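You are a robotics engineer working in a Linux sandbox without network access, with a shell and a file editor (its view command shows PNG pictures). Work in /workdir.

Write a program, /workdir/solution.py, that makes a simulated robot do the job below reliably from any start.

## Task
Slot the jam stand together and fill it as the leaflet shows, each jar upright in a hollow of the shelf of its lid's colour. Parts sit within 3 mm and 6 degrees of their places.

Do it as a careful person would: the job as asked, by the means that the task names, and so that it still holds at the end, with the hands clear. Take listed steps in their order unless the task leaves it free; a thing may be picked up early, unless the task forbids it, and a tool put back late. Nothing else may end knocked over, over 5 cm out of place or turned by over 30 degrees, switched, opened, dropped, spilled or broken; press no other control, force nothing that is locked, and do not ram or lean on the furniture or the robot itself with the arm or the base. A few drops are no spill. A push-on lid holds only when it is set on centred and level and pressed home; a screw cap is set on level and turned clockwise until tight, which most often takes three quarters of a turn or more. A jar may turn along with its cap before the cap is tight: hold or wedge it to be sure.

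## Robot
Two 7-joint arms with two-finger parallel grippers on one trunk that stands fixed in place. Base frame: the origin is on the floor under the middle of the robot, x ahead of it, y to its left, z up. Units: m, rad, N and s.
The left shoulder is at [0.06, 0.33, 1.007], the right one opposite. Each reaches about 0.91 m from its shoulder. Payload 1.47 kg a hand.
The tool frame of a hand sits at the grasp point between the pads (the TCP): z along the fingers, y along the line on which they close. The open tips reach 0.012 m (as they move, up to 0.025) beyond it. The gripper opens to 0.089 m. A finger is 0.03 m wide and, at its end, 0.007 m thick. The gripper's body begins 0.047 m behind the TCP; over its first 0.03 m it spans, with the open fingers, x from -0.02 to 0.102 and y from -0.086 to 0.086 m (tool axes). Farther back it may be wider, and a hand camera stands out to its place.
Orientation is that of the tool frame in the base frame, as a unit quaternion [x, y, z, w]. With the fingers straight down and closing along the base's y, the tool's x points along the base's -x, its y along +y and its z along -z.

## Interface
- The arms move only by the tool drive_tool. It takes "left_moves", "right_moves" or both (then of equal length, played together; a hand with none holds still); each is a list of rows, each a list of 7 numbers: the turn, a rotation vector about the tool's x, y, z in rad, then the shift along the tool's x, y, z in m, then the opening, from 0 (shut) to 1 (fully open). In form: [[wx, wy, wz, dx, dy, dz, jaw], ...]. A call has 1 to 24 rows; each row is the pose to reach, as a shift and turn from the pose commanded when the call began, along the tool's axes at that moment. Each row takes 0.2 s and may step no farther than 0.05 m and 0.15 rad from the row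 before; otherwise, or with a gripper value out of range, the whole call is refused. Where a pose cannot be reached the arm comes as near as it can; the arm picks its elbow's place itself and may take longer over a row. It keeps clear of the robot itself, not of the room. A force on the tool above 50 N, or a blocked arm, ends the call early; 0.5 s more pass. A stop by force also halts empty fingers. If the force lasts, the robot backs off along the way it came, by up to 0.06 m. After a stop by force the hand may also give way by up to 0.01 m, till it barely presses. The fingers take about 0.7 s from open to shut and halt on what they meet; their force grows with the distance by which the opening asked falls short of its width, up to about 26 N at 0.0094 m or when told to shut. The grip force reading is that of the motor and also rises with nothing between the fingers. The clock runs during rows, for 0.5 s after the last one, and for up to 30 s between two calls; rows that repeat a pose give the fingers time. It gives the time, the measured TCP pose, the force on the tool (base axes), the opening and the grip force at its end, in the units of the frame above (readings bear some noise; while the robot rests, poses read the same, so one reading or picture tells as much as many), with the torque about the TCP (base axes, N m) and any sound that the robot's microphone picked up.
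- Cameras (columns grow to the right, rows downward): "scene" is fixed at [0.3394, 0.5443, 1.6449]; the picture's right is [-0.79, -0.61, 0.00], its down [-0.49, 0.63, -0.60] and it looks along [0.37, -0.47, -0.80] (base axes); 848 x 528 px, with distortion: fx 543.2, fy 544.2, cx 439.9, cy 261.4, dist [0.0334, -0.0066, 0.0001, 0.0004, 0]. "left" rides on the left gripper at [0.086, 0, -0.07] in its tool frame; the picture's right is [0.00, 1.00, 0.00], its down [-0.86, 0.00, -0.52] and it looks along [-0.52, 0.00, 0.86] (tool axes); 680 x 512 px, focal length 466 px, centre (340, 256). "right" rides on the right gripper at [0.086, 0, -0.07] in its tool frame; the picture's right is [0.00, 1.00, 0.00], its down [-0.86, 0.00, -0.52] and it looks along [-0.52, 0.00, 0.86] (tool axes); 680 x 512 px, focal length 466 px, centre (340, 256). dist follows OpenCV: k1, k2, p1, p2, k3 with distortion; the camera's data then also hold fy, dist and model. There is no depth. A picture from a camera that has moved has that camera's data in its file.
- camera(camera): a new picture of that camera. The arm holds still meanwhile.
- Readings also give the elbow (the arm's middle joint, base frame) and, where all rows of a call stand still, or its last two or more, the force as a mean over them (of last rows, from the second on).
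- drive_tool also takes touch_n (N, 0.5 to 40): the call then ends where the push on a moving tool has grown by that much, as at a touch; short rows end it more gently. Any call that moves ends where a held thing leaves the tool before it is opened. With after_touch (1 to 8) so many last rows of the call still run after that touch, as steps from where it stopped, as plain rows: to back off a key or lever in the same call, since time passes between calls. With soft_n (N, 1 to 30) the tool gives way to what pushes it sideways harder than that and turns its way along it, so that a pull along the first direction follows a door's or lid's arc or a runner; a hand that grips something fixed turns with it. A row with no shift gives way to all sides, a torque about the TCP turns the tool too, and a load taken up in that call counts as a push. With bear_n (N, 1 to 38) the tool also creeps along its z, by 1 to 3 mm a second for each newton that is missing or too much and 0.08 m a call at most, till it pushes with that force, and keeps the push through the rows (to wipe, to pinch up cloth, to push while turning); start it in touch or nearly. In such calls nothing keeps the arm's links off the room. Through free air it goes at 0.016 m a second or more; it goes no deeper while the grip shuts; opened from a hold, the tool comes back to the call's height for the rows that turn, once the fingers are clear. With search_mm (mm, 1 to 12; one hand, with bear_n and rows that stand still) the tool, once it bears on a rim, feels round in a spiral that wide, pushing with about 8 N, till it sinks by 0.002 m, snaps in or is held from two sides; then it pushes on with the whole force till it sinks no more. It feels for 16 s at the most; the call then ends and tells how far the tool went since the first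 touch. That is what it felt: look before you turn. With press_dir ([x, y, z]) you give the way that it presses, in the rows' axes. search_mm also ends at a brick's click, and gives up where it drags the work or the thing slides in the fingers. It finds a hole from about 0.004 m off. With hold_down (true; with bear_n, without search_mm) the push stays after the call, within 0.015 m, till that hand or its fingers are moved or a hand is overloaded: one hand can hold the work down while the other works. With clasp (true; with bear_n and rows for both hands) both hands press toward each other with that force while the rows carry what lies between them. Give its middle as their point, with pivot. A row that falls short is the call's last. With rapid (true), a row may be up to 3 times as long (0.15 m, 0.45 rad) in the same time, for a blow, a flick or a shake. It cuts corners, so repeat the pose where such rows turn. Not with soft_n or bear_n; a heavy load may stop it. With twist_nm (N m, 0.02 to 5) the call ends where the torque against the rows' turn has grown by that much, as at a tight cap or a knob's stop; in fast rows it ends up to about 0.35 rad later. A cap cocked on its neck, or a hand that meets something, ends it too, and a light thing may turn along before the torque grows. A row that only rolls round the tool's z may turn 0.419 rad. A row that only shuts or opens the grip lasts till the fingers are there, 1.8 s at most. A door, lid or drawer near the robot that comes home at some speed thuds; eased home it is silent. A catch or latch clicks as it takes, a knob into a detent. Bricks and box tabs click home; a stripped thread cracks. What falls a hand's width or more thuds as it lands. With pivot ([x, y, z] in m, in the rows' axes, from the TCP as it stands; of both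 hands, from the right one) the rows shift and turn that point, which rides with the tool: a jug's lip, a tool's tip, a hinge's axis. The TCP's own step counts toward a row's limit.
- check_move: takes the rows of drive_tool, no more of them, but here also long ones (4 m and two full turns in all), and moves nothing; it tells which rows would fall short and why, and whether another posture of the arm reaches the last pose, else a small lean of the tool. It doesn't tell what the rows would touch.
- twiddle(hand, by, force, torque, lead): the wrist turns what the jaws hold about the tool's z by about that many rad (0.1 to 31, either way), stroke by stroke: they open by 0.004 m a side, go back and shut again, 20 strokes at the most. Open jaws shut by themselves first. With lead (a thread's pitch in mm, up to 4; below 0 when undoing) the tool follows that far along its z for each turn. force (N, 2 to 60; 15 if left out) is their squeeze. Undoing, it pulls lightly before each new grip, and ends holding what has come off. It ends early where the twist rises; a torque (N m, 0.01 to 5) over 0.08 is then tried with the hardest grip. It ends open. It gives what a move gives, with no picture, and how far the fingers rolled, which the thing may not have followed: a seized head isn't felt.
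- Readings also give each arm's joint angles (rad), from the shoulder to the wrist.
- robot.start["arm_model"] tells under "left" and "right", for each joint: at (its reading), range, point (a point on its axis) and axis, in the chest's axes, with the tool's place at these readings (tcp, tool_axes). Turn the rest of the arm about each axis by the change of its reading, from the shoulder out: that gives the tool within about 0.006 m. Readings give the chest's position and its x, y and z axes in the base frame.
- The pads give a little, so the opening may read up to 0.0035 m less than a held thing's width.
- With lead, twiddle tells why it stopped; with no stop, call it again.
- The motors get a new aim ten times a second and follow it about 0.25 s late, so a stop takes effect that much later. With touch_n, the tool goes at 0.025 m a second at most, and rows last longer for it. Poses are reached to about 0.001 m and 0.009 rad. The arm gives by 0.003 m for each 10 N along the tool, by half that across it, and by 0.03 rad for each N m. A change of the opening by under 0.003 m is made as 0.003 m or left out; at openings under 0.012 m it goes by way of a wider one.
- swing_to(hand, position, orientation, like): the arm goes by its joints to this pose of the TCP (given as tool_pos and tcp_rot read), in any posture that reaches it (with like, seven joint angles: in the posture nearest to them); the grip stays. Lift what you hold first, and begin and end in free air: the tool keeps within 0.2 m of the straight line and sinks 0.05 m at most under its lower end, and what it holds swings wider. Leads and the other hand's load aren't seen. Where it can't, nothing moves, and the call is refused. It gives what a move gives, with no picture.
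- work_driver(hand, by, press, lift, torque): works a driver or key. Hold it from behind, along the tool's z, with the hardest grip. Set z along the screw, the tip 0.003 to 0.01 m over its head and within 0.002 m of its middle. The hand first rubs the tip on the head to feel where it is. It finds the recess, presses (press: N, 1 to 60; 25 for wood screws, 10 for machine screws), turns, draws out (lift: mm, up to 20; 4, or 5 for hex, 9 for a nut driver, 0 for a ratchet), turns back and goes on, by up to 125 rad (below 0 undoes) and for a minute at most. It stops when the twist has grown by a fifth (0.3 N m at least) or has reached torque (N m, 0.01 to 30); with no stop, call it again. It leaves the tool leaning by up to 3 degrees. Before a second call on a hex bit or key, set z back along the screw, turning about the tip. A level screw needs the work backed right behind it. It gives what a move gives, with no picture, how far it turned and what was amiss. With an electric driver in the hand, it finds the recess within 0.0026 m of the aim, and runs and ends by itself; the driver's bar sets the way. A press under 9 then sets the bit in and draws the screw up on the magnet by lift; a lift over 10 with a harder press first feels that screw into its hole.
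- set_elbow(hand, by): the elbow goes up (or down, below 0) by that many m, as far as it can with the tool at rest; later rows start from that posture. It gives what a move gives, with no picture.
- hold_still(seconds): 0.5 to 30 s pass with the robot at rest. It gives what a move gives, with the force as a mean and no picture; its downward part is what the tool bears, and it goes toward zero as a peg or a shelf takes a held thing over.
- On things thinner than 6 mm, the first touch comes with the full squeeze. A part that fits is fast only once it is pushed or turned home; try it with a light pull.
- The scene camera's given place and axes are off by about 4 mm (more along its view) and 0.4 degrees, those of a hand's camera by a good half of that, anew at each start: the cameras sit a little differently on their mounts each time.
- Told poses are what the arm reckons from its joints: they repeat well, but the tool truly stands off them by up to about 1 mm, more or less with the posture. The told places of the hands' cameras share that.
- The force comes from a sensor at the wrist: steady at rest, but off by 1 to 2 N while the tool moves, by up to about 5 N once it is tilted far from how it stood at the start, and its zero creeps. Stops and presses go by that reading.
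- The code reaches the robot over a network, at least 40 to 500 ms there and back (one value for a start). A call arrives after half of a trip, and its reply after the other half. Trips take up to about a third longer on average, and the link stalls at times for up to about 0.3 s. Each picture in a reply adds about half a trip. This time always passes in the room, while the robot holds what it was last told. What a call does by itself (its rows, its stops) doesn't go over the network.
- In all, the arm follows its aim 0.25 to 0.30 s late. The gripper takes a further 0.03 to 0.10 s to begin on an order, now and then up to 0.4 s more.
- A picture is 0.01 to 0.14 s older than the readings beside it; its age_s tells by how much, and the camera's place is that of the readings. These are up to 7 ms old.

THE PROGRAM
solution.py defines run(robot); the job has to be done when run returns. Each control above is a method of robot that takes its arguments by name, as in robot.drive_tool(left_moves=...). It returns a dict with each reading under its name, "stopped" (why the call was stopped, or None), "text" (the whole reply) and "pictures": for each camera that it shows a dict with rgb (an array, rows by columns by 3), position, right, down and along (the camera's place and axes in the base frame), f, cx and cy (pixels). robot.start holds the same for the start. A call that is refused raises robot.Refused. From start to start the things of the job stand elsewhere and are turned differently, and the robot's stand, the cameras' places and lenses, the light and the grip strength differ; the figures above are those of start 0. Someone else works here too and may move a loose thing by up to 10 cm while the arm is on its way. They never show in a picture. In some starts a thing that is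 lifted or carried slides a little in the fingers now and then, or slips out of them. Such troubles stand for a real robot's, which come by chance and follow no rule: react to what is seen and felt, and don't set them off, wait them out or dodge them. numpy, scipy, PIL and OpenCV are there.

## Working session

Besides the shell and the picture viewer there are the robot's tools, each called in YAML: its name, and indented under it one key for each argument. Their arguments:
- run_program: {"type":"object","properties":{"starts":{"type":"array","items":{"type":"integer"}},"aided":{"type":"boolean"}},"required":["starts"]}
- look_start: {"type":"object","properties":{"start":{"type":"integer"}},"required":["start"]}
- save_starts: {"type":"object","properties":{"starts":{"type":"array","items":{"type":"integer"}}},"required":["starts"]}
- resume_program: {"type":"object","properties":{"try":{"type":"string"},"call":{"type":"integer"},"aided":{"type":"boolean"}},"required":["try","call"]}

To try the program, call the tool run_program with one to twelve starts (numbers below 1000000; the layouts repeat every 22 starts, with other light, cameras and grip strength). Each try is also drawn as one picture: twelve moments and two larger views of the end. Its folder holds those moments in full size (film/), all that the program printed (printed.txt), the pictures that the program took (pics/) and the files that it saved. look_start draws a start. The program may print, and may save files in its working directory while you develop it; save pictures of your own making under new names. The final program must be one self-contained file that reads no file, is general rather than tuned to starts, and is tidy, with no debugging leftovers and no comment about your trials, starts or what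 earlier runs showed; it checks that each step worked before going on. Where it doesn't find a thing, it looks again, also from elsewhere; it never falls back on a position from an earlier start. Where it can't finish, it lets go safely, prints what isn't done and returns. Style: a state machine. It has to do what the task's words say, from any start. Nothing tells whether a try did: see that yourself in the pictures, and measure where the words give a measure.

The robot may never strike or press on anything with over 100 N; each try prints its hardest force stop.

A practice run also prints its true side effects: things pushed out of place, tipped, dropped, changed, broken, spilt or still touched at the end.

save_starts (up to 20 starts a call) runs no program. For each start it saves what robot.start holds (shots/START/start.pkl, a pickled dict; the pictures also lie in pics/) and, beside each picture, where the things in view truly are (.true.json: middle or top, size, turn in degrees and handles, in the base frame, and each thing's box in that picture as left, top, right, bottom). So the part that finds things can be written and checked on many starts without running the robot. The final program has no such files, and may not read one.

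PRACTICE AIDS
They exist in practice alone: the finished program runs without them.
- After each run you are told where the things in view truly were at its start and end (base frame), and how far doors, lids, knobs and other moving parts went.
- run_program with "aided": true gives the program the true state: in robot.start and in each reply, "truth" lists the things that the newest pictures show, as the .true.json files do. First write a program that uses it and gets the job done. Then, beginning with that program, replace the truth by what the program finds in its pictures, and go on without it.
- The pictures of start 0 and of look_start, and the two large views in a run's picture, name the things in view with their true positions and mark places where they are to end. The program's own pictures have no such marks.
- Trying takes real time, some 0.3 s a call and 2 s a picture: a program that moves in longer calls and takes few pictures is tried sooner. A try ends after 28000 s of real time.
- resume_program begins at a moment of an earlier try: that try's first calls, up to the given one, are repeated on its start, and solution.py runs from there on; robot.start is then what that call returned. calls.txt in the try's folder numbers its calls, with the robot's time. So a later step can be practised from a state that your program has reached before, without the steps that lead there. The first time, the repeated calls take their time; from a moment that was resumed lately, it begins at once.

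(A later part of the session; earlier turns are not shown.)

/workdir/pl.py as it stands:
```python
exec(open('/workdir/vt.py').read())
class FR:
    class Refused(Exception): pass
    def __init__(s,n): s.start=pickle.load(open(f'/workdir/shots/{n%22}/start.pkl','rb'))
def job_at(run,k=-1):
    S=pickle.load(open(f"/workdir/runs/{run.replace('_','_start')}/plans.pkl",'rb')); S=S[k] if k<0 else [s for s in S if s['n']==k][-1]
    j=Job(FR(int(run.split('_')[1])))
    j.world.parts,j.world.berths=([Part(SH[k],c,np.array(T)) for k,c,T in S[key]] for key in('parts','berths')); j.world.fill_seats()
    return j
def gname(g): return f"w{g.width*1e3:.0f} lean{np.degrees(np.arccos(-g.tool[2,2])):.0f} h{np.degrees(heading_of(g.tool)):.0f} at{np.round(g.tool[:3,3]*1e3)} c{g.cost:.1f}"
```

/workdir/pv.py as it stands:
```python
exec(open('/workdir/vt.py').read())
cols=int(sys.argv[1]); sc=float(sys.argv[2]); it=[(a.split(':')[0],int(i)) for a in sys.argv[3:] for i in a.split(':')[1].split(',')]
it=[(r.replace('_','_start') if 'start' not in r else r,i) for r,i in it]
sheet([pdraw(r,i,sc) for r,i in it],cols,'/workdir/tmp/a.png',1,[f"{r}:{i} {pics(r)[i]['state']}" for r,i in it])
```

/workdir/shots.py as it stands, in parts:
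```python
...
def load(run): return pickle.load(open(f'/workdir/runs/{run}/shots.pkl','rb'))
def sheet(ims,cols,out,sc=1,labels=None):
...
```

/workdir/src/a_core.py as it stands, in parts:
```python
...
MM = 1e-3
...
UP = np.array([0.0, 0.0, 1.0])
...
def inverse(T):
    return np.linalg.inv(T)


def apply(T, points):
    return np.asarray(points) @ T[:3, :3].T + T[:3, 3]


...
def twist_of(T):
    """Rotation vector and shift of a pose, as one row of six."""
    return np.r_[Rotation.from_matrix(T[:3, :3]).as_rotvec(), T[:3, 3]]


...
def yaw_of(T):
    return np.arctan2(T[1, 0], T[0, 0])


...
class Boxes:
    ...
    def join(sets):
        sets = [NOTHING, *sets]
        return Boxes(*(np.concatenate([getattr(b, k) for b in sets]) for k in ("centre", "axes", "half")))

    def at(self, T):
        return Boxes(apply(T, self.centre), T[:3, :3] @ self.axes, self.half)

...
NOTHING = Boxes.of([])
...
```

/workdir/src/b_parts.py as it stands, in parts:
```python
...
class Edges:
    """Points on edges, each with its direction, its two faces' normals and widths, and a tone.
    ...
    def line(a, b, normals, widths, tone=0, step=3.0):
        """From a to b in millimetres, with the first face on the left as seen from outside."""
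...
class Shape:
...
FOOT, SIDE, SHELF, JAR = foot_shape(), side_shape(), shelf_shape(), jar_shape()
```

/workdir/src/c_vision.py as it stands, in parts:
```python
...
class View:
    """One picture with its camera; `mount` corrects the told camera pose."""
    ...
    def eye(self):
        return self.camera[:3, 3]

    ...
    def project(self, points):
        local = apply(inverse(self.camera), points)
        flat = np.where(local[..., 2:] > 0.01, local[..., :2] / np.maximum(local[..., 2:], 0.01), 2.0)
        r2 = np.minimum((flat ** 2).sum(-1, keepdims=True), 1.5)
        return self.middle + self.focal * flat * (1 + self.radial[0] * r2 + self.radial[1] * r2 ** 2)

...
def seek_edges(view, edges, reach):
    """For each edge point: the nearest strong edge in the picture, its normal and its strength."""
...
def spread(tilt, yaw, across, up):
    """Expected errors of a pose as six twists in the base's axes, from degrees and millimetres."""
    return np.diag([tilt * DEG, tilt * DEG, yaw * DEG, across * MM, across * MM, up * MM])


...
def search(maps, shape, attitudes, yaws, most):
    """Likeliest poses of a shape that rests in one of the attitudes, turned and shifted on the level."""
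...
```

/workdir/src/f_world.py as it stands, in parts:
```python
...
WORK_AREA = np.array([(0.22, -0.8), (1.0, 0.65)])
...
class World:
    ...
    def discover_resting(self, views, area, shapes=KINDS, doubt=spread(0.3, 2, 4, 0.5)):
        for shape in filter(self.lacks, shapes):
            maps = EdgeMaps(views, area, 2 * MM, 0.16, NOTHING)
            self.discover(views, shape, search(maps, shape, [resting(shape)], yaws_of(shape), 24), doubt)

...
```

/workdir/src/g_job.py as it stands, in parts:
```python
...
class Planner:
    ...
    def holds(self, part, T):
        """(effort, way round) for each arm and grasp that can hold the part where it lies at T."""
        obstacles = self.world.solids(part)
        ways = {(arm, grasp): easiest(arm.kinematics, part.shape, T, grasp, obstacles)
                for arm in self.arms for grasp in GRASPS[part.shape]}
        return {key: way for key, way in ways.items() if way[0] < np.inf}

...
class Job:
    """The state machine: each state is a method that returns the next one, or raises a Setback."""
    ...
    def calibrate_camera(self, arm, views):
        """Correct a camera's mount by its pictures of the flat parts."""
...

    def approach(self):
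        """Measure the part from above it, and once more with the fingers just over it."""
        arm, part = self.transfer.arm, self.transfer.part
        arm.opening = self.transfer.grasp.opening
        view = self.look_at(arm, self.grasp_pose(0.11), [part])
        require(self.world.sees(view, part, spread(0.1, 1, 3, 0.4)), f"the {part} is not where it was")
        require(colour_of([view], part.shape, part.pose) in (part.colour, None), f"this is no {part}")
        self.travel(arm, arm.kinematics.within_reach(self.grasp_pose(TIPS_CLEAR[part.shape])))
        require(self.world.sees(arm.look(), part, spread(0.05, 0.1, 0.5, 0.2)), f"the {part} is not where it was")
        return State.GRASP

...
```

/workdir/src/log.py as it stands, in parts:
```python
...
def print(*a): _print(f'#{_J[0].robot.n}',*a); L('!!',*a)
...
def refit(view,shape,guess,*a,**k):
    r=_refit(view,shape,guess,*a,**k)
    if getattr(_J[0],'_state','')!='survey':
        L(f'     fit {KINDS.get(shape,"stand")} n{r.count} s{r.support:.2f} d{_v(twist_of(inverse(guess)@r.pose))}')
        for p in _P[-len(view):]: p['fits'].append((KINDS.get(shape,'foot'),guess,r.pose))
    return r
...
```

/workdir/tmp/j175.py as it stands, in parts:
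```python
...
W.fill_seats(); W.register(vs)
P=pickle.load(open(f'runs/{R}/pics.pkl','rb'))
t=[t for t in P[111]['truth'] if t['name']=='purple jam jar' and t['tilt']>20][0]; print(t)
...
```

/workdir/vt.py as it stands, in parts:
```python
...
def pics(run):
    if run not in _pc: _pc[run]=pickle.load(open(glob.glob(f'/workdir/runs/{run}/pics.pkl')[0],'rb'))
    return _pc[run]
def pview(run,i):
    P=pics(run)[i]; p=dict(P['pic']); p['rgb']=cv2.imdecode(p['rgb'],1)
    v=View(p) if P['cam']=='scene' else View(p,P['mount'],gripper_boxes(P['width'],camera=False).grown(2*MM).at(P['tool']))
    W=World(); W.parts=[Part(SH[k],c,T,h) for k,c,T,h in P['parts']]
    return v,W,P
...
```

```bash
cd /workdir && python3 - <<'P'
import glob,re,numpy as np,collections
rows=[]
for f in sorted(glob.glob('runs/0[234]*/log.txt')):
    if int(f[5:8])<26: continue
    L=open(f).read().split('\n'); cur=None; state=''; M=''
    for i,l in enumerate(L):
        if l.startswith('  mounts'): M=re.findall(r'\[([-\d. ]+)\]',l)
        if l.startswith('  =='): cur=l
        if re.match(r'[A-Z_]+ #',l): state=l[:5]
        if state=='GRASP' and 'fit side' in l and 'w9 ' in cur:
            s=float(re.search(r' s(\d\.\d+)',l)[1]); F=re.search(r'F\[([^\]]*)',L[i-2])
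            hand='left' if ' left ' in cur else 'right'
            nxt=next((x for x in L[i:] if x.startswith(('!!','RELEASE'))),'')
            rows.append((s,f[5:-8],L[i-1].strip(),l.strip(),F and F[1],M and M[hand=='right'],nxt[:50]))
print(len(rows),np.percentile([r[0] for r in rows],[5,10,25,50]))
for r in sorted(rows)[:24]: print(*r[1:],sep=' | ')
ms=np.array([[float(x) for x in r[5].split()] for r in rows if r[5]]); print(ms.mean(0),ms.std(0))
P
```

```text
172 [0.661  0.72   0.7775 0.87  ]
048_start175 | #225 pic 52 right | fit side n0 s0.00 d[0.0 -0.0 -0.0 0.0 0.0 0.0] | -0.2 1.3 0.1 | 0.2 -0.4 1.6 0.5 -2.8 -0.4 | RELEASE #236 t406
048_start166 | #112 pic 28 right | fit side n39 s0.25 d[-0.3 -0.0 -0.3 0.1 0.4 -0.2] | -0.4 -2.5 1.0 | -11.5 10.3 -1.0 -3.6 -2.6 8.0 | !! CARRY: the side has slid in the fingers
048_start166 | #181 pic 44 right | fit side n35 s0.30 d[-0.1 -0.0 0.6 0.1 0.2 -0.2] | -0.6 -2.3 1.2 | -11.5 10.3 -1.0 -3.6 -2.6 8.0 | !! SEAT: the side has slid in the fingers
048_start164 | #68 pic 18 right | fit side n37 s0.49 d[0.2 0.0 0.7 -0.0 0.2 0.2] | -0.2 -0.5 0.6 | 0.3 -1.3 -3.9 0.9 -0.4 -0.1 | RELEASE #79 t158
036_start101 | #66 pic 18 left | fit side n37 s0.54 d[0.1 0.0 0.9 0.2 -0.1 -0.0] | 0.0 -0.5 0.1 | 0.3 -1.1 1.9 1.2 0.9 0.5 | RELEASE #77 t170
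036_start86 | #70 pic 18 right | fit side n39 s0.54 d[0.1 -0.0 -0.2 -0.1 -0.2 -0.0] | 0.2 0.3 -0.5 | 1.8 2.3 1.4 2.3 -2.5 1.1 | RELEASE #92 t162
042_start132 | #107 pic 27 left | fit side n36 s0.60 d[-0.1 0.0 4.3 -0.4 1.2 0.1] | 0.0 -0.5 0.2 | -0.2 2.7 -1.4 -1.4 -1.2 4.0 | !! CARRY: the side has slid in the fingers
041_start130 | #88 pic 24 right | fit side n38 s0.62 d[0.0 0.1 -0.9 0.4 -0.3 0.0] | -1.3 -0.4 1.3 | 6.7 2.1 0.4 1.7 1.1 -1.1 | !! slide [14.3]
048_start175 | #45 pic 12 right | fit side n50 s0.65 d[0.1 0.2 -1.1 1.4 0.1 0.1] | -0.3 0.7 0.6 | 0.2 -0.4 1.6 0.5 -2.8 -0.4 | !! CARRY: the side has slid in the fingers
042_start147 | #51 pic 15 right | fit side n46 s0.67 d[0.1 0.0 -2.5 0.4 0.6 0.1] | 0.0 0.2 0.3 | 0.3 2.2 0.1 0.5 1.4 2.5 | RELEASE #62 t143
032_start72 | #66 pic 18 left | fit side n39 s0.70 d[0.1 0.0 -0.6 -0.5 -0.2 -0.1] | -0.3 0.0 1.4 | 1.0 -1.9 3.9 -1.6 -1.4 -1.6 | RELEASE #78 t166
036_start88 | #79 pic 18 left | fit side n54 s0.70 d[0.1 -0.1 -0.8 -0.2 0.2 0.1] | 0.2 0.0 -0.3 | -0.7 3.7 -3.1 -1.6 0.2 -2.5 | RELEASE #121 t196
048_start154 | #189 pic 41 left | fit side n50 s0.70 d[0.7 -0.3 -1.0 -1.1 0.3 0.2] | -0.1 -0.1 0.0 | -1.2 0.5 -0.2 -2.6 -3.5 -3.6 | !! SEAT: the side does not go in
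026_start40 | #77 pic 19 right | fit side n37 s0.71 d[-0.0 -0.1 -0.6 -1.0 -0.4 -0.1] | 0.5 -0.4 -0.4 | -2.7 -0.5 -0.8 0.7 -1.8 1.7 | RELEASE #87 t172
027_start47 | #90 pic 21 right | fit side n46 s0.71 d[0.0 -0.2 3.4 -0.2 -0.1 -0.0] | 0.2 -0.8 -0.3 | 0.6 1.3 -2.9 3.1 -0.7 -0.7 | RELEASE #113 t196
048_start174 | #45 pic 12 right | fit side n49 s0.71 d[0.2 0.2 0.6 1.1 -0.3 0.1] | -0.2 0.2 0.5 | -1.4 1.5 -4.4 1.8 0.4 -2.9 | RELEASE #56 t122
027_start46 | #74 pic 20 right | fit side n39 s0.72 d[0.1 0.1 1.3 0.2 -0.0 0.0] | 0.2 -0.7 1.0 | -2.3 -0.9 -1.7 0.2 -2.0 1.8 | RELEASE #85 t168
040_start112 | #155 pic 41 right | fit side n35 s0.72 d[0.2 0.0 -0.7 -0.3 0.4 0.3] | 0.0 -0.1 -0.2 | 0.4 3.5 -0.4 -1.0 -0.3 4.6 | !! slide [4.2]
041_start125 | #88 pic 24 right | fit side n37 s0.72 d[0.2 0.1 -3.5 -0.0 -0.2 0.1] | 0.0 0.7 0.0 | -0.8 -7.0 0.2 -0.0 0.0 0.4 | !! slide [3.1]
042_start132 | #40 pic 12 left | fit side n64 s0.72 d[0.0 -0.2 -0.7 -1.0 -0.3 0.1] | -0.2 -0.6 0.5 | -0.2 2.7 -1.4 -1.4 -1.2 4.0 | !! SEAT: the side has slid in the fingers
027_start47 | #45 pic 12 right | fit side n50 s0.73 d[0.1 -0.1 -0.2 -0.6 -0.2 0.1] | 0.0 -0.1 -1.4 | 0.6 1.3 -2.9 3.1 -0.7 -0.7 | RELEASE #76 t145
028_start71 | #74 pic 18 left | fit side n38 s0.73 d[0.0 0.1 -2.0 0.4 0.2 0.1] | 0.4 0.5 0.2 | -1.0 0.2 2.2 1.2 2.3 1.2 | RELEASE #97 t158
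048_start166 | #44 pic 12 right | fit side n59 s0.73 d[0.0 -0.1 -1.8 -1.7 0.7 0.1] | 0.1 -1.5 0.0 | -11.5 10.3 -1.0 -3.6 -2.6 8.0 | !! CARRY: the side has slid in the fingers
027_start23 | #72 pic 18 right | fit side n39 s0.74 d[0.3 0.1 -1.5 -0.6 -0.3 0.2] | -0.3 0.0 0.5 | 1.1 3.2 0.2 -0.7 -2.2 0.7 | RELEASE #82 t160
[ 0.29825581  0.63430233  0.21046512 -0.19651163 -0.4627907  -0.25755814] [2.78299391 3.04322314 2.43427698 1.46231321 1.64585784 3.03615824]
```

```bash
cd /workdir && cat > tmp/cal166.py <<'P'
exec(open('/workdir/pl.py').read())
R=sys.argv[1]; n=int(R.split('start')[1])
P=pics(R)
_cal=calibrate
def calibrate(S):
    m=_cal(S); print(' mount',twist_of(m)*1e3)
    if VERB:
      for v,p,f in S:
        T=v.told@m@inverse(v.camera)@f.pose
        print('   ',v.i,p,'n%d s%.2f'%(f.count,f.support),T[:3,3]*1e3,'tilt',T[:2,2]*1e3,'yaw %.1f'%(yaw_of(T)*1e3))
    return m
VERB=True
j=Job(FR(n)); W=j.world
for h in ('right','left'):
    idx=[i for i,p in enumerate(P) if p['state']=='survey' and p['cam']==h]; vs=[]
    for i in idx:
        v=pview(R,i)[0]; v.mount=np.eye(4); v.i=i; vs.append(v)
    for v in vs[:2]: W.discover_resting([v],WORK_AREA,(FOOT,SHELF),spread(.3,2,4,5))
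    print(h,idx,[str(p) for p in W.parts]); j.calibrate_camera(j.arms[h],vs)
for i in idx[:0]+list(range(0,10)):
    print(i,[(t['name'][:6],t['centre'],t['yaw']) for t in P[i]['truth'] or [] if 'shelf' in t['name'] or 'foot' in t['name']])
P
python3 tmp/cal166.py 048_start166; python3 pv.py 3 0.8 048_166:0,1,2,3,4,5
```

```text
right [0, 1, 2, 3, 4] ['foot']
 mount [-11.04  10.21  -1.08  -3.59  -2.43   8.08]
    0 foot n172 s0.92 [611.37 -31.78 771.32] tilt [6.03 8.19] yaw 139.1
    1 foot n277 s0.97 [611.24 -32.11 769.4 ] tilt [-2.72  6.53] yaw 132.5
    2 foot n336 s0.97 [611.19 -32.57 769.25] tilt [ 5.85 -4.78] yaw 131.5
    3 foot n332 s0.97 [612.04 -32.54 770.34] tilt [-2.57 -0.26] yaw 129.4
    4 foot n334 s0.97 [611.19 -32.48 770.39] tilt [-11.65  -4.74] yaw 131.1
 mount [-11.57  10.41  -1.    -3.68  -2.63   8.03]
    0 foot n172 s0.94 [611.39 -31.97 772.14] tilt [4.65 1.67] yaw 137.5
    1 foot n285 s0.97 [611.16 -32.15 769.47] tilt [-2.34  5.98] yaw 132.4
    2 foot n336 s0.97 [611.19 -32.57 769.32] tilt [ 5.34 -5.11] yaw 131.4
    3 foot n334 s0.97 [612.01 -32.53 770.39] tilt [-3.05 -0.42] yaw 129.4
    4 foot n336 s0.97 [611.18 -32.48 770.44] tilt [-11.29  -4.88] yaw 131.0
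left [5, 6, 7, 8, 9] ['foot', 'red shelf', 'purple shelf', 'orange shelf']
 mount [-1.59  2.    1.42 -1.6   0.06  3.07]
    5 foot n222 s0.96 [608.09 -31.97 770.73] tilt [0.65 0.4 ] yaw 132.8
    5 red shelf n314 s0.98 [568.03 339.76 772.58] tilt [ -1.18 -12.51] yaw 53.4
    5 purple shelf n314 s0.97 [572.64 251.83 772.96] tilt [-4.19 -1.71] yaw -3087.4
    5 orange shelf n261 s0.97 [563.28 427.62 772.72] tilt [-1.55  2.9 ] yaw -3089.3
    6 foot n249 s0.95 [607.81 -34.13 766.8 ] tilt [21.43 -7.86] yaw 129.6
    6 red shelf n200 s0.98 [567.94 340.12 772.69] tilt [ 4.02 -1.22] yaw 55.4
    6 purple shelf n308 s0.91 [572.34 252.59 771.56] tilt [ 9.67 -3.19] yaw -3085.7
    7 red shelf n314 s0.98 [567.92 340.16 773.23] tilt [ 1.06 -2.92] yaw 53.1
    7 purple shelf n261 s0.97 [572.61 252.32 773.47] tilt [ 1.9  -7.57] yaw -3088.0
    7 orange shelf n254 s0.99 [563.28 427.98 773.4 ] tilt [0.42 1.27] yaw -3089.1
    8 red shelf n314 s0.98 [568.16 339.83 772.96] tilt [-0.58 -1.69] yaw 53.1
    8 purple shelf n255 s0.98 [572.83 252.03 773.38] tilt [ 0.28 -4.14] yaw -3088.3
    8 orange shelf n261 s0.99 [563.5  427.67 772.95] tilt [-0.73  2.23] yaw -3088.8
    9 red shelf n314 s0.98 [567.79 339.99 773.14] tilt [-3.16 -1.25] yaw 53.3
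    9 purple shelf n252 s0.98 [572.5  252.18 773.3 ] tilt [-3.37 -3.12] yaw -3087.7
    9 orange shelf n261 s0.99 [563.07 427.84 773.33] tilt [-3.36  0.05] yaw -3088.3
 mount [-1.69  1.9   1.26 -1.57  0.01  3.11]
    5 foot n222 s0.96 [608.13 -31.94 770.62] tilt [ 0.42 -0.01] yaw 133.1
    5 red shelf n314 s0.98 [568.01 339.78 772.56] tilt [ -1.14 -13.7 ] yaw 53.5
    5 purple shelf n314 s0.97 [572.63 251.85 772.91] tilt [-4.33 -3.03] yaw -3087.3
    5 orange shelf n261 s0.97 [563.24 427.65 772.66] tilt [-1.91  1.58] yaw -3089.2
    6 foot n230 s0.94 [607.99 -34.01 767.28] tilt [ 19.71 -12.01] yaw 129.2
    6 red shelf n199 s0.98 [567.93 340.05 772.84] tilt [ 2.85 -1.97] yaw 55.1
    6 purple shelf n308 s0.90 [572.33 252.58 771.61] tilt [ 9.27 -4.38] yaw -3085.6
    7 red shelf n314 s0.98 [567.91 340.15 773.2 ] tilt [ 0.75 -2.23] yaw 53.3
    7 purple shelf n261 s0.97 [572.62 252.31 773.43] tilt [ 1.59 -7.39] yaw -3087.8
    7 orange shelf n254 s0.99 [563.26 427.97 773.38] tilt [0.09 1.42] yaw -3089.0
    8 red shelf n314 s0.98 [568.17 339.83 772.93] tilt [-0.55 -3.33] yaw 53.2
    8 purple shelf n261 s0.98 [572.85 252.03 773.33] tilt [-0.13 -5.51] yaw -3088.2
    8 orange shelf n261 s0.99 [563.49 427.67 772.92] tilt [-0.75  1.68] yaw -3088.7
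    9 red shelf n314 s0.98 [567.8  339.99 773.11] tilt [-2.81 -2.86] yaw 53.5
    9 purple shelf n258 s0.98 [572.53 252.19 773.24] tilt [-2.31 -4.67] yaw -3087.6
    9 orange shelf n261 s0.99 [563.06 427.84 773.29] tilt [-3.07 -0.35] yaw -3088.1
0 [('slate ', [0.609, -0.032, 0.76], 8.0), ('red ja', [0.568, 0.34, 0.768], 3.0), ('orange', [0.563, 0.427, 0.768], 3.0), ('purple', [0.573, 0.252, 0.768], 3.0)]
1 [('slate ', [0.609, -0.032, 0.76], 8.0), ('red ja', [0.568, 0.34, 0.768], 3.0), ('orange', [0.563, 0.427, 0.768], 3.0), ('purple', [0.573, 0.252, 0.768], 3.0)]
2 [('slate ', [0.609, -0.032, 0.76], 8.0), ('red ja', [0.568, 0.34, 0.768], 3.0), ('orange', [0.563, 0.427, 0.768], 3.0), ('purple', [0.573, 0.252, 0.768], 3.0)]
3 [('slate ', [0.609, -0.032, 0.76], 8.0), ('red ja', [0.568, 0.34, 0.768], 3.0), ('orange', [0.563, 0.427, 0.768], 3.0), ('purple', [0.573, 0.252, 0.768], 3.0)]
4 [('slate ', [0.609, -0.032, 0.76], 8.0), ('red ja', [0.568, 0.34, 0.768], 3.0), ('orange', [0.563, 0.427, 0.768], 3.0), ('purple', [0.573, 0.252, 0.768], 3.0)]
5 [('slate ', [0.609, -0.032, 0.76], 8.0), ('red ja', [0.568, 0.34, 0.768], 3.0), ('orange', [0.563, 0.427, 0.768], 3.0), ('purple', [0.573, 0.252, 0.768], 3.0)]
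6 [('slate ', [0.609, -0.032, 0.76], 8.0), ('red ja', [0.568, 0.34, 0.768], 3.0), ('orange', [0.563, 0.427, 0.768], 3.0), ('purple', [0.573, 0.252, 0.768], 3.0)]
7 [('slate ', [0.609, -0.032, 0.76], 8.0), ('red ja', [0.568, 0.34, 0.768], 3.0), ('orange', [0.563, 0.427, 0.768], 3.0), ('purple', [0.573, 0.252, 0.768], 3.0)]
8 [('slate ', [0.609, -0.032, 0.76], 8.0), ('red ja', [0.568, 0.34, 0.768], 3.0), ('orange', [0.563, 0.427, 0.768], 3.0), ('purple', [0.573, 0.252, 0.768], 3.0)]
9 [('slate ', [0.609, -0.032, 0.76], 8.0), ('red ja', [0.568, 0.34, 0.768], 3.0), ('orange', [0.563, 0.427, 0.768], 3.0), ('purple', [0.573, 0.252, 0.768], 3.0)]
```

View /workdir/tmp/a.png

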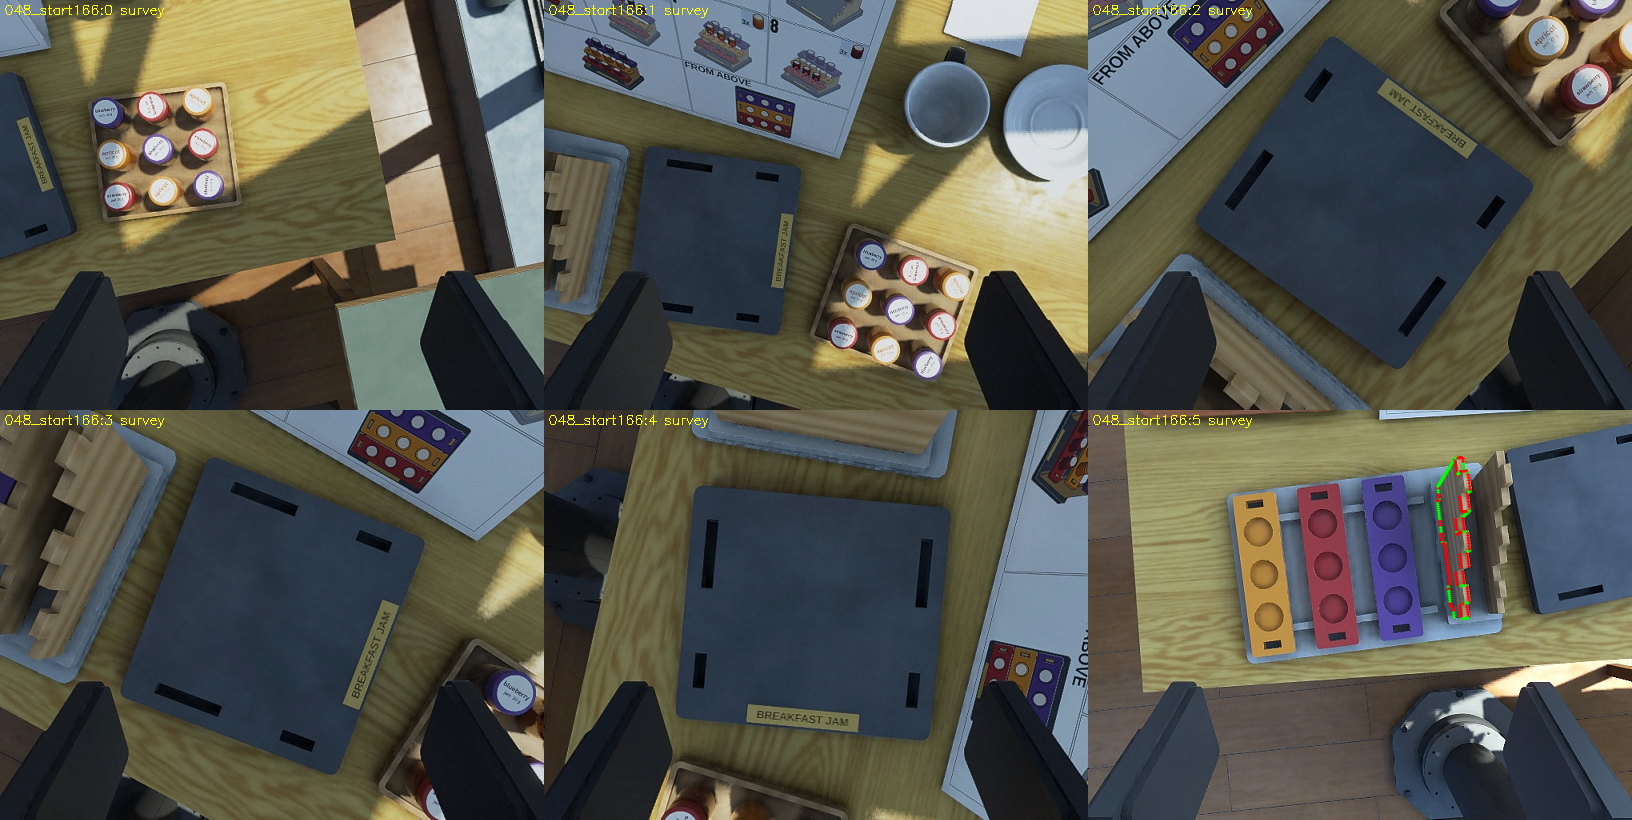

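```bash
cd /workdir && sed -n 140,225p src/a_core.py; python3 - <<'P'
exec(open('/workdir/pl.py').read())
ims=[]
for R,i in (('048_start166',0),('048_start175',1),('048_start164',6)):
    v,W,P=pview(R,i); im=np.clip((v.rgb/255)**.5*255,0,255).astype(np.uint8); print(P['width'],v.focal,v.middle, twist_of(inverse(P['tool'])@v.told))
    ims+= [cv2.resize(im[312:512,0:200],None,fx=3,fy=3,interpolation=cv2.INTER_CUBIC),cv2.resize(im[312:512,480:680],None,fx=3,fy=3,interpolation=cv2.INTER_CUBIC)]
sheet(ims[:4],2,'tmp/a.png',1,['']*4)
P
```

```text
                 - np.einsum("nkj,nj->nk", abs(lines @ other.axes[j]), other.half[j]))
        return min(cap, space.max(1).min())

    def contain(self, points):
        return (abs((points - self.centre[:, None]) @ self.axes) < self.half[:, None]).all(2).any(0)

    def hide(self, eye, points, slack=0.3 * MM):
        """Which points lie behind one of the boxes, seen from `eye`."""
        if not len(self.half) or not len(points):
            return np.zeros(len(points), bool)
        start = np.einsum("ni,nij->nj", eye - self.centre, self.axes)[:, None]
        ray = (points - eye) @ self.axes
        ray = np.where(abs(ray) < 1e-9, 1e-9, ray)
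        half = (self.half - slack)[:, None]
        t0, t1 = (-half - start) / ray, (half - start) / ray
        enter, leave = np.minimum(t0, t1).max(2), np.maximum(t0, t1).min(2)
        return ((enter < leave) & (enter < 1) & (leave > 0)).any(0)


NOTHING = Boxes.of([])


def cylinder(radius, z0, z1):
    """Four crossed boxes that enclose an upright cylinder (millimetres)."""
    slab = Boxes.of([(-radius, radius, -0.415 * radius, 0.415 * radius, z0, z1)])
    return Boxes.join(slab.at(level(0, 0, 0, k * np.pi / 4)) for k in range(4))


def rod(a, b, radius):
    z = (b - a) / np.linalg.norm(b - a)
    x = np.cross(z, UP if abs(z[2]) < 0.9 else (1.0, 0.0, 0.0))
    x /= np.linalg.norm(x)
    return Boxes(((a + b) / 2)[None], np.array([x, np.cross(z, x), z]).T[None],
                 np.array([[radius, radius, np.linalg.norm(b - a) / 2]]))


# ---------------------------------------------------------------- the gripper's shape

FULL_OPENING = 0.089


def tip_reach(opening):
    """How far the finger tips stand beyond the TCP at an opening."""
    return np.sqrt(0.0547 ** 2 - (opening / 2 - 0.0095) ** 2) - 0.030


def pad_boxes(opening):
    w, t = opening / 2 / MM, tip_reach(opening) / MM
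    return Boxes.of([(-15, 15, s * w, s * (w + 7), t - 40, t) for s in (-1, 1)])


def hand_boxes(opening, camera=True):
    """All of the gripper but its pads."""
    w, t = opening / 2 / MM, tip_reach(opening) / MM
    elbow = 55 + 0.72 * w
    spans = [(-23, 34, -52, 52, -85, -47), (-37, 37, -52, 52, -150, -85), (-38, 38, -53, 53, -190, -150),
             (-58, -30, -18, 18, -122, -83)]
    if camera:
        spans += [(72, 109, -15, 15, -101, -65), (34, 80, -6, 6, -130, -88)]
    for s in (-1, 1):
        spans += [(-8, 8, s * (w + 7), s * (w + 13), t - 42, t - 8),
                  (-16, 16, s * (w + 1), s * (w + 18), -50, t - 40),
                  (-7, 7, s * (w + 18), s * (w + 30), -50, t - 46),
                  (-7, 7, s * (w + 18), s * elbow, -92, t - 57)]
    return Boxes.of(spans)


def gripper_boxes(opening, camera=True):
    return Boxes.join([pad_boxes(opening), hand_boxes(opening, camera)])


# ---------------------------------------------------------------- arm kinematics

UPPER_ARM = np.array([0.0525, 0.0, 0.293])
FOREARM = np.array([-0.0775, 0.0, 0.3425])
WRIST_TO_TCP = np.array([-0.076, 0.0, 0.2468])
STRAIGHT_ELBOW = np.arctan2(UPPER_ARM[0], UPPER_ARM[2]) - np.arctan2(FOREARM[0], FOREARM[2])


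class Kinematics:
    """Closed-form postures of one arm, one for each angle of its last joint."""

    def __init__(self, model, chest):
        self.shoulder = np.array(model["point"][0]) + chest
        self.range = np.array(model["range"])
        sign = np.sign(model["axis"][0][2])
0.089 [465.8 465.8] [339.5 255.5] [-0.43 -0.43  1.53  0.08 -0.   -0.07]
0.0887 [465.8 465.8] [339.5 255.5] [-0.42 -0.42  1.53  0.08 -0.   -0.07]
0.0887 [465.8 465.8] [339.5 255.5] [-0.42 -0.43  1.53  0.09  0.   -0.07]
```

View /workdir/tmp/a.png

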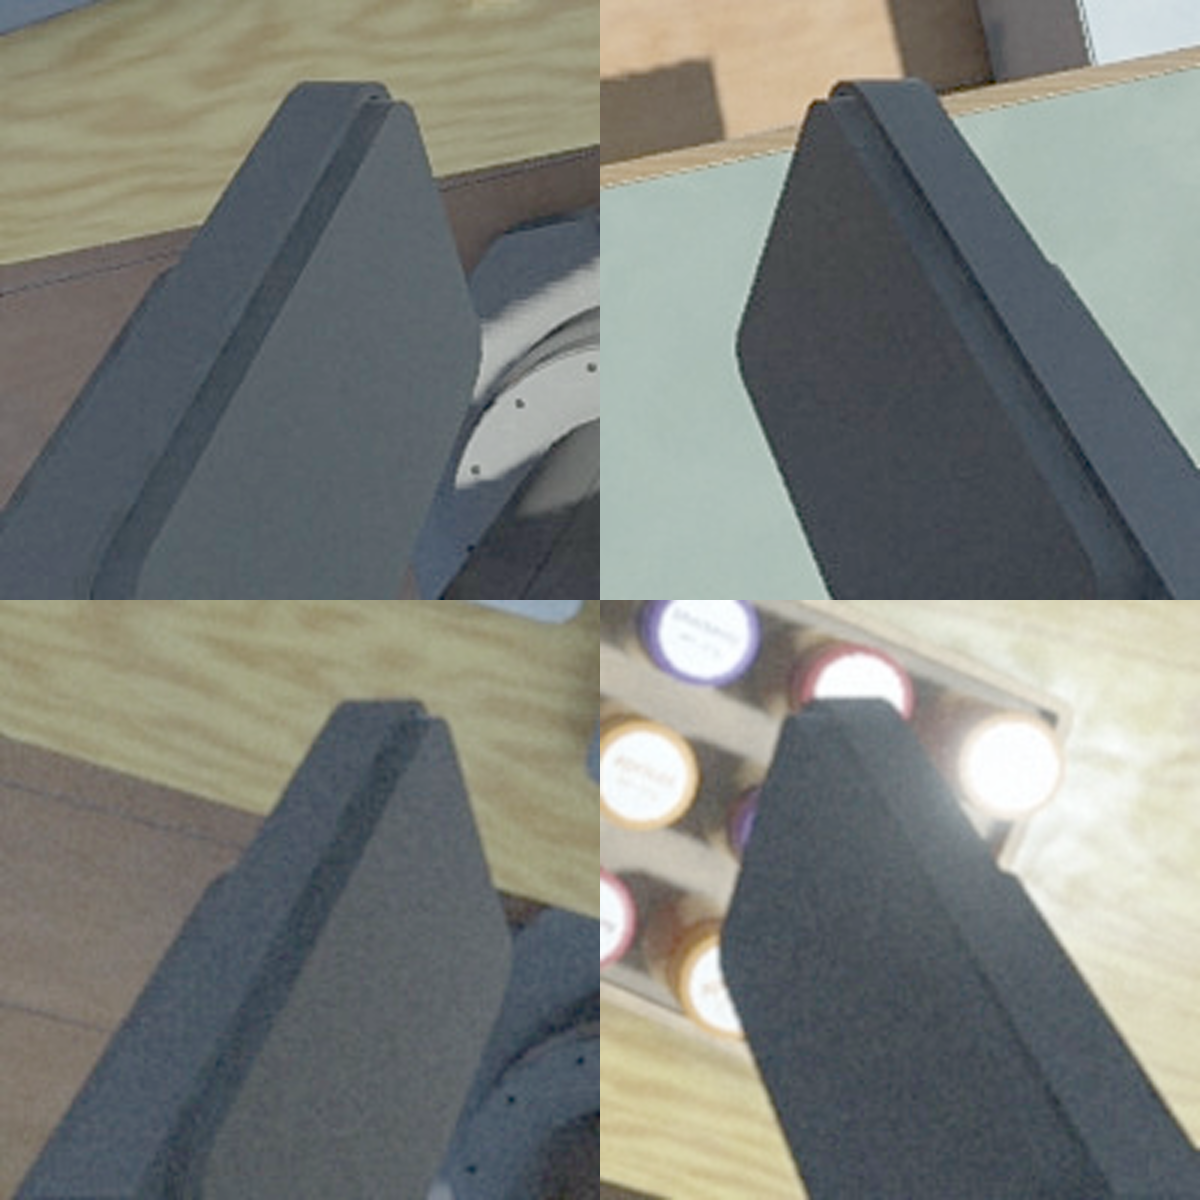

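```bash
cd /workdir && cat > tmp/fing0.py <<'P'
exec(open('/workdir/pl.py').read())
import os
D=[]
for f in sorted(glob.glob('runs/0[234]*/pics.pkl')):
    R=f.split('/')[1]
    if int(R[:3])<26: continue
    P=pickle.load(open(f,'rb'))
    sv=[p for p in P if p['state']=='survey']
    if len(sv)<10: continue
    M={h:next((p['mount'] for p in P if p['state']!='survey' and p['cam']==h),None) for h in('left','right')}
    try: M={h:np.array(m) for h,m in pickle.load(open(f.replace('pics.pkl','plans.pkl'),'rb'))[0]['mounts'].items()}
    except Exception: pass
    D.append(dict(run=R,survey=sv,mounts=M,rest=[p for p in P[:60] if p['state'] in('approach','grasp','carry','seat')][:16]))
pickle.dump(D,open('tmp/surveys.pkl','wb')); print(len(D),os.path.getsize('tmp/surveys.pkl')>>20)
P
python3 tmp/fing0.py; df -h /workdir | tail -1; free -m | head -2
```

```text
87 182
/dev/vda        252G   14G   68G  17% /
               total        used        free      shared  buff/cache   available
Mem:            3984         565        2210          13        1479        3419
```

```bash
cd /workdir && cat > tmp/fing1.py <<'P'
exec(open('/workdir/pl.py').read())
D=pickle.load(open('tmp/surveys.pkl','rb'))
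def mk(P,mount=np.eye(4)):
    p=dict(P['pic']); p['rgb']=cv2.imdecode(p['rgb'],1); v=View(p,mount); v.tool=P['tool']; v.width=P['width']; return v
if __name__=='__main__' and len(sys.argv)>1:
    # mean picture of the fingers, warped to the nominal camera through the pad planes
    acc=0; ims=[]
    for d in D[:60]:
        for h in('left','right'):
            vs=[mk(P,d['mounts'][h]) for P in d['survey'] if P['cam']==h]
            acc=acc+np.median([v.rgb for v in vs],0)
    d=D[-3]; print(d['run'])
    for d in (D[3],D[20]):
        h='left'; v=[mk(P,d['mounts'][h]) for P in d['survey'] if P['cam']==h][1]; print(twist_of(v.mount)*1e3,v.width,v.focal)
        im=cv2.resize(np.clip((v.rgb/255)**.5*255,0,255).astype(np.uint8),None,fx=3,fy=3,interpolation=cv2.INTER_CUBIC)
        w=44.5
        for s in(-1,1):
            for a,b in(((-14,w,11),(14,w,11)),((-14,w,11),(-14,w,-10)),((15,w+7,12),(15,w+7,-20)),((15,w+2,12),(15,w+7,12)),((14,w,11),(14,w,-25)),((8,w+13,4),(8,w+13,-20))):
                q=v.project(apply(v.tool,np.array([a,b])*(1,s,1)*MM)); q=((q+.5)*3).round().astype(int); cv2.line(im,tuple(q[0]),tuple(q[1]),(0,255,0),1)
        ims+=[im[936:,:600],im[936:,1440:]]
    sheet(ims,2,'tmp/a.png',1,['']*4)
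    print(sorted({round(P['pic']['f'],1) for d in D for P in d['survey']}))
P
python3 tmp/fing1.py 1
```

```text
048_start172
[ 1.2   1.1  -1.36  1.98  1.12  2.9 ] 0.0888 [465.8 465.8]
[-3.12  1.58  1.17  1.23 -0.22 -4.57] 0.0887 [465.8 465.8]
[465.8]
```

View /workdir/tmp/a.png

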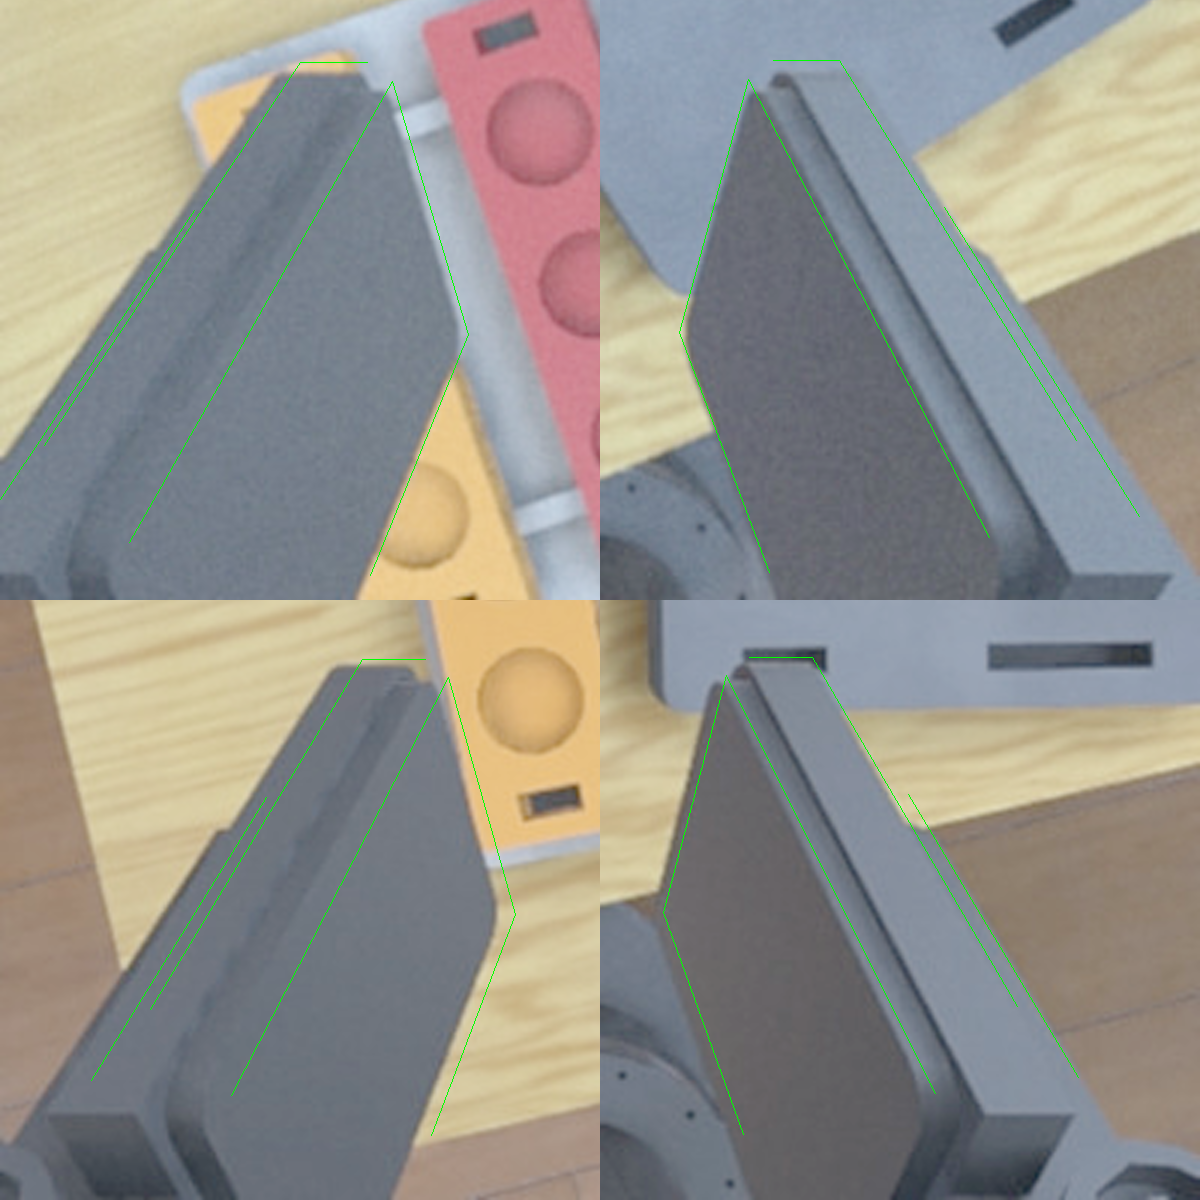

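```bash
cd /workdir && cat > tmp/fing2.py <<'P'
exec(open('/workdir/tmp/fing1.py').read().split("if __name__")[0])
def lines(p,w=44.5):
    t1,a,b,t4,c=p[:5]; w+=p[5]
    return [((-10,w,t1),(10,w,t1)),((-a,w,7),(-a,w,-10)),((15,w+b,9),(15,w+b,-1)),((15,w+3,t4),(15,w+6,t4)),((8,w+c,-2),(8,w+c,-22))]
def model(p):
    return Shape(Edges.join(Edges.line(np.multiply(a,(1,s,1)),np.multiply(b,(1,s,1)),(UP,-UP),(1,1),0,1.5) for s in(-1,1) for a,b in lines(p)),NOTHING,convex=True)
CP=None
def toolviews(d,h):
    vs=[mk(P,d['mounts'][h]) for P in d['survey'] if P['cam']==h]
    for v in vs: v.told=inverse(v.tool)@v.told
    return vs
p0=np.array([11,14,7.2,11,13.2,.15])
if __name__=='__main__':
    S=model(p0); out=[]
    for d in D:
        for h in('left','right'):
            vs=toolviews(d,h)
            f=refit(vs,S,np.eye(4),spread(.4,.4,2,2),NOTHING,reaches=(12,8,5,3,2,2))
            obs=[]
            for v in vs:
                e=S.edges.at(f.pose); ok=v.holds(v.project(e.point)); fo,no,st=seek_edges(v,e,2); st=st*ok
                obs.append((((fo-v.project(e.point))*no).sum(1),st))
            r,st=map(np.array,zip(*obs)); r=np.where(st>.7,r,np.nan)
            import warnings; warnings.simplefilter('ignore')
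            med=np.nanmedian(r,0); v=vs[0]
            out.append(dict(run=d['run'],hand=h,pose=f.pose,support=f.support,found=v.project(e.point)+med[:,None]*no,normal=no,cam=v.camera,told=v.told,width=np.mean([v.width for v in vs])))
    pickle.dump(out,open('tmp/fingobs.pkl','wb'))
    tw=np.array([twist_of(o['pose'])*1e3 for o in out]); print(tw.mean(0),tw.std(0),abs(tw).max(0)); print(np.percentile([o['support'] for o in out],[0,2,10,50]))
    print(np.percentile([o['width']*1e3 for o in out],[0,10,50,90,100]))
P
time python3 tmp/fing2.py
```

```text
[-0.37 -9.12  0.32  0.72 -0.18 -0.32] [1.73 2.04 4.05 0.28 0.4  0.6 ] [ 5.89 13.8  10.94  1.57  2.21  2.74]
[0.43 0.47 0.52 0.6 ]
[88.7 88.7 88.8 88.9 89. ]
real	1m28.037s
user	1m27.796s
sys	0m0.332s
```

```bash
cd /workdir && cat > tmp/fing3.py <<'P'
exec(open('/workdir/tmp/fing2.py').read().split("\nif __name__")[0])
import warnings; warnings.simplefilter('ignore')
# offsets of each model point from the silhouette, with the logged mounts, over all runs
p=np.array(eval(sys.argv[1])) if len(sys.argv)>1 else p0
S=model(p); res=[]
for d in D[::2]:
    for h in('left','right'):
        vs=toolviews(d,h); obs=[]
        for v in vs:
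            e=S.edges; fo,no,st=seek_edges(v,e,10); st=st*v.holds(v.project(e.point),10)
            obs.append(np.where(st>.8,((fo-v.project(e.point))*no).sum(1),np.nan))
        res.append(np.nanmedian(obs,0))
res=np.array(res); m=np.nanmedian(res,0); sd=np.nanmedian(abs(res-m),0)*1.48
k=0
for s in(-1,1):
    for a,b in lines(p):
        n=max(1,int(np.linalg.norm(np.subtract(a,b))/1.5)); print(s,a,b,'normal',no[k],'\n   ',m[k:k+n],'sd %.1f'%np.nanmean(sd[k:k+n])); k+=n
P
python3 tmp/fing3.py
```

```text
-1 (-10, np.float64(44.65), np.float64(11.0)) (10, np.float64(44.65), np.float64(11.0)) normal [-0.96  0.28] 
    [1.12 1.32 1.14 1.3  1.22 1.26 1.17 1.23 1.17 1.29 1.24 1.29 1.29] sd 1.5
-1 (np.float64(-14.0), np.float64(44.65), 7) (np.float64(-14.0), np.float64(44.65), -10) normal [0.94 0.35] 
    [0.66 0.74 0.76 0.83 0.82 0.79 0.87 0.86 0.81 0.85 0.85] sd 1.3
-1 (15, np.float64(51.85), 9) (15, np.float64(51.85), -1) normal [0.85 0.52] 
    [-2.38 -2.5  -2.49 -2.52 -2.57 -2.7 ] sd 1.2
-1 (15, np.float64(47.65), np.float64(11.0)) (15, np.float64(50.65), np.float64(11.0)) normal [0. 1.] 
    [0.91 0.96] sd 1.2
-1 (8, np.float64(57.849999999999994), -2) (8, np.float64(57.849999999999994), -22) normal [0.85 0.53] 
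    [-3.22 -3.28 -3.36 -3.5  -3.62 -3.61 -3.7  -3.86 -3.9  -4.05 -4.1  -4.21 -4.4 ] sd 1.3
1 (-10, np.float64(44.65), np.float64(11.0)) (10, np.float64(44.65), np.float64(11.0)) normal [-0.96 -0.27] 
    [0.2  0.18 0.25 0.32 0.36 0.35 0.36 0.44 0.41 0.43 0.44 0.48 0.52] sd 1.4
1 (np.float64(-14.0), np.float64(44.65), 7) (np.float64(-14.0), np.float64(44.65), -10) normal [ 0.93 -0.35] 
    [-2.   -2.01 -2.01 -1.97 -2.1  -2.12 -2.27 -2.2  -2.14 -2.24 -2.39] sd 1.3
1 (15, np.float64(51.85), 9) (15, np.float64(51.85), -1) normal [ 0.85 -0.52] 
    [0.94 0.97 1.08 1.06 1.05 1.14] sd 1.4
1 (15, np.float64(47.65), np.float64(11.0)) (15, np.float64(50.65), np.float64(11.0)) normal [-0. -1.] 
    [-1.21 -1.13] sd 1.3
1 (8, np.float64(57.849999999999994), -2) (8, np.float64(57.849999999999994), -22) normal [ 0.85 -0.53] 
    [1.72 1.8  1.88 1.85 1.81 2.02 2.1  2.15 2.09 2.18 2.18 2.11 2.15] sd 1.5
```

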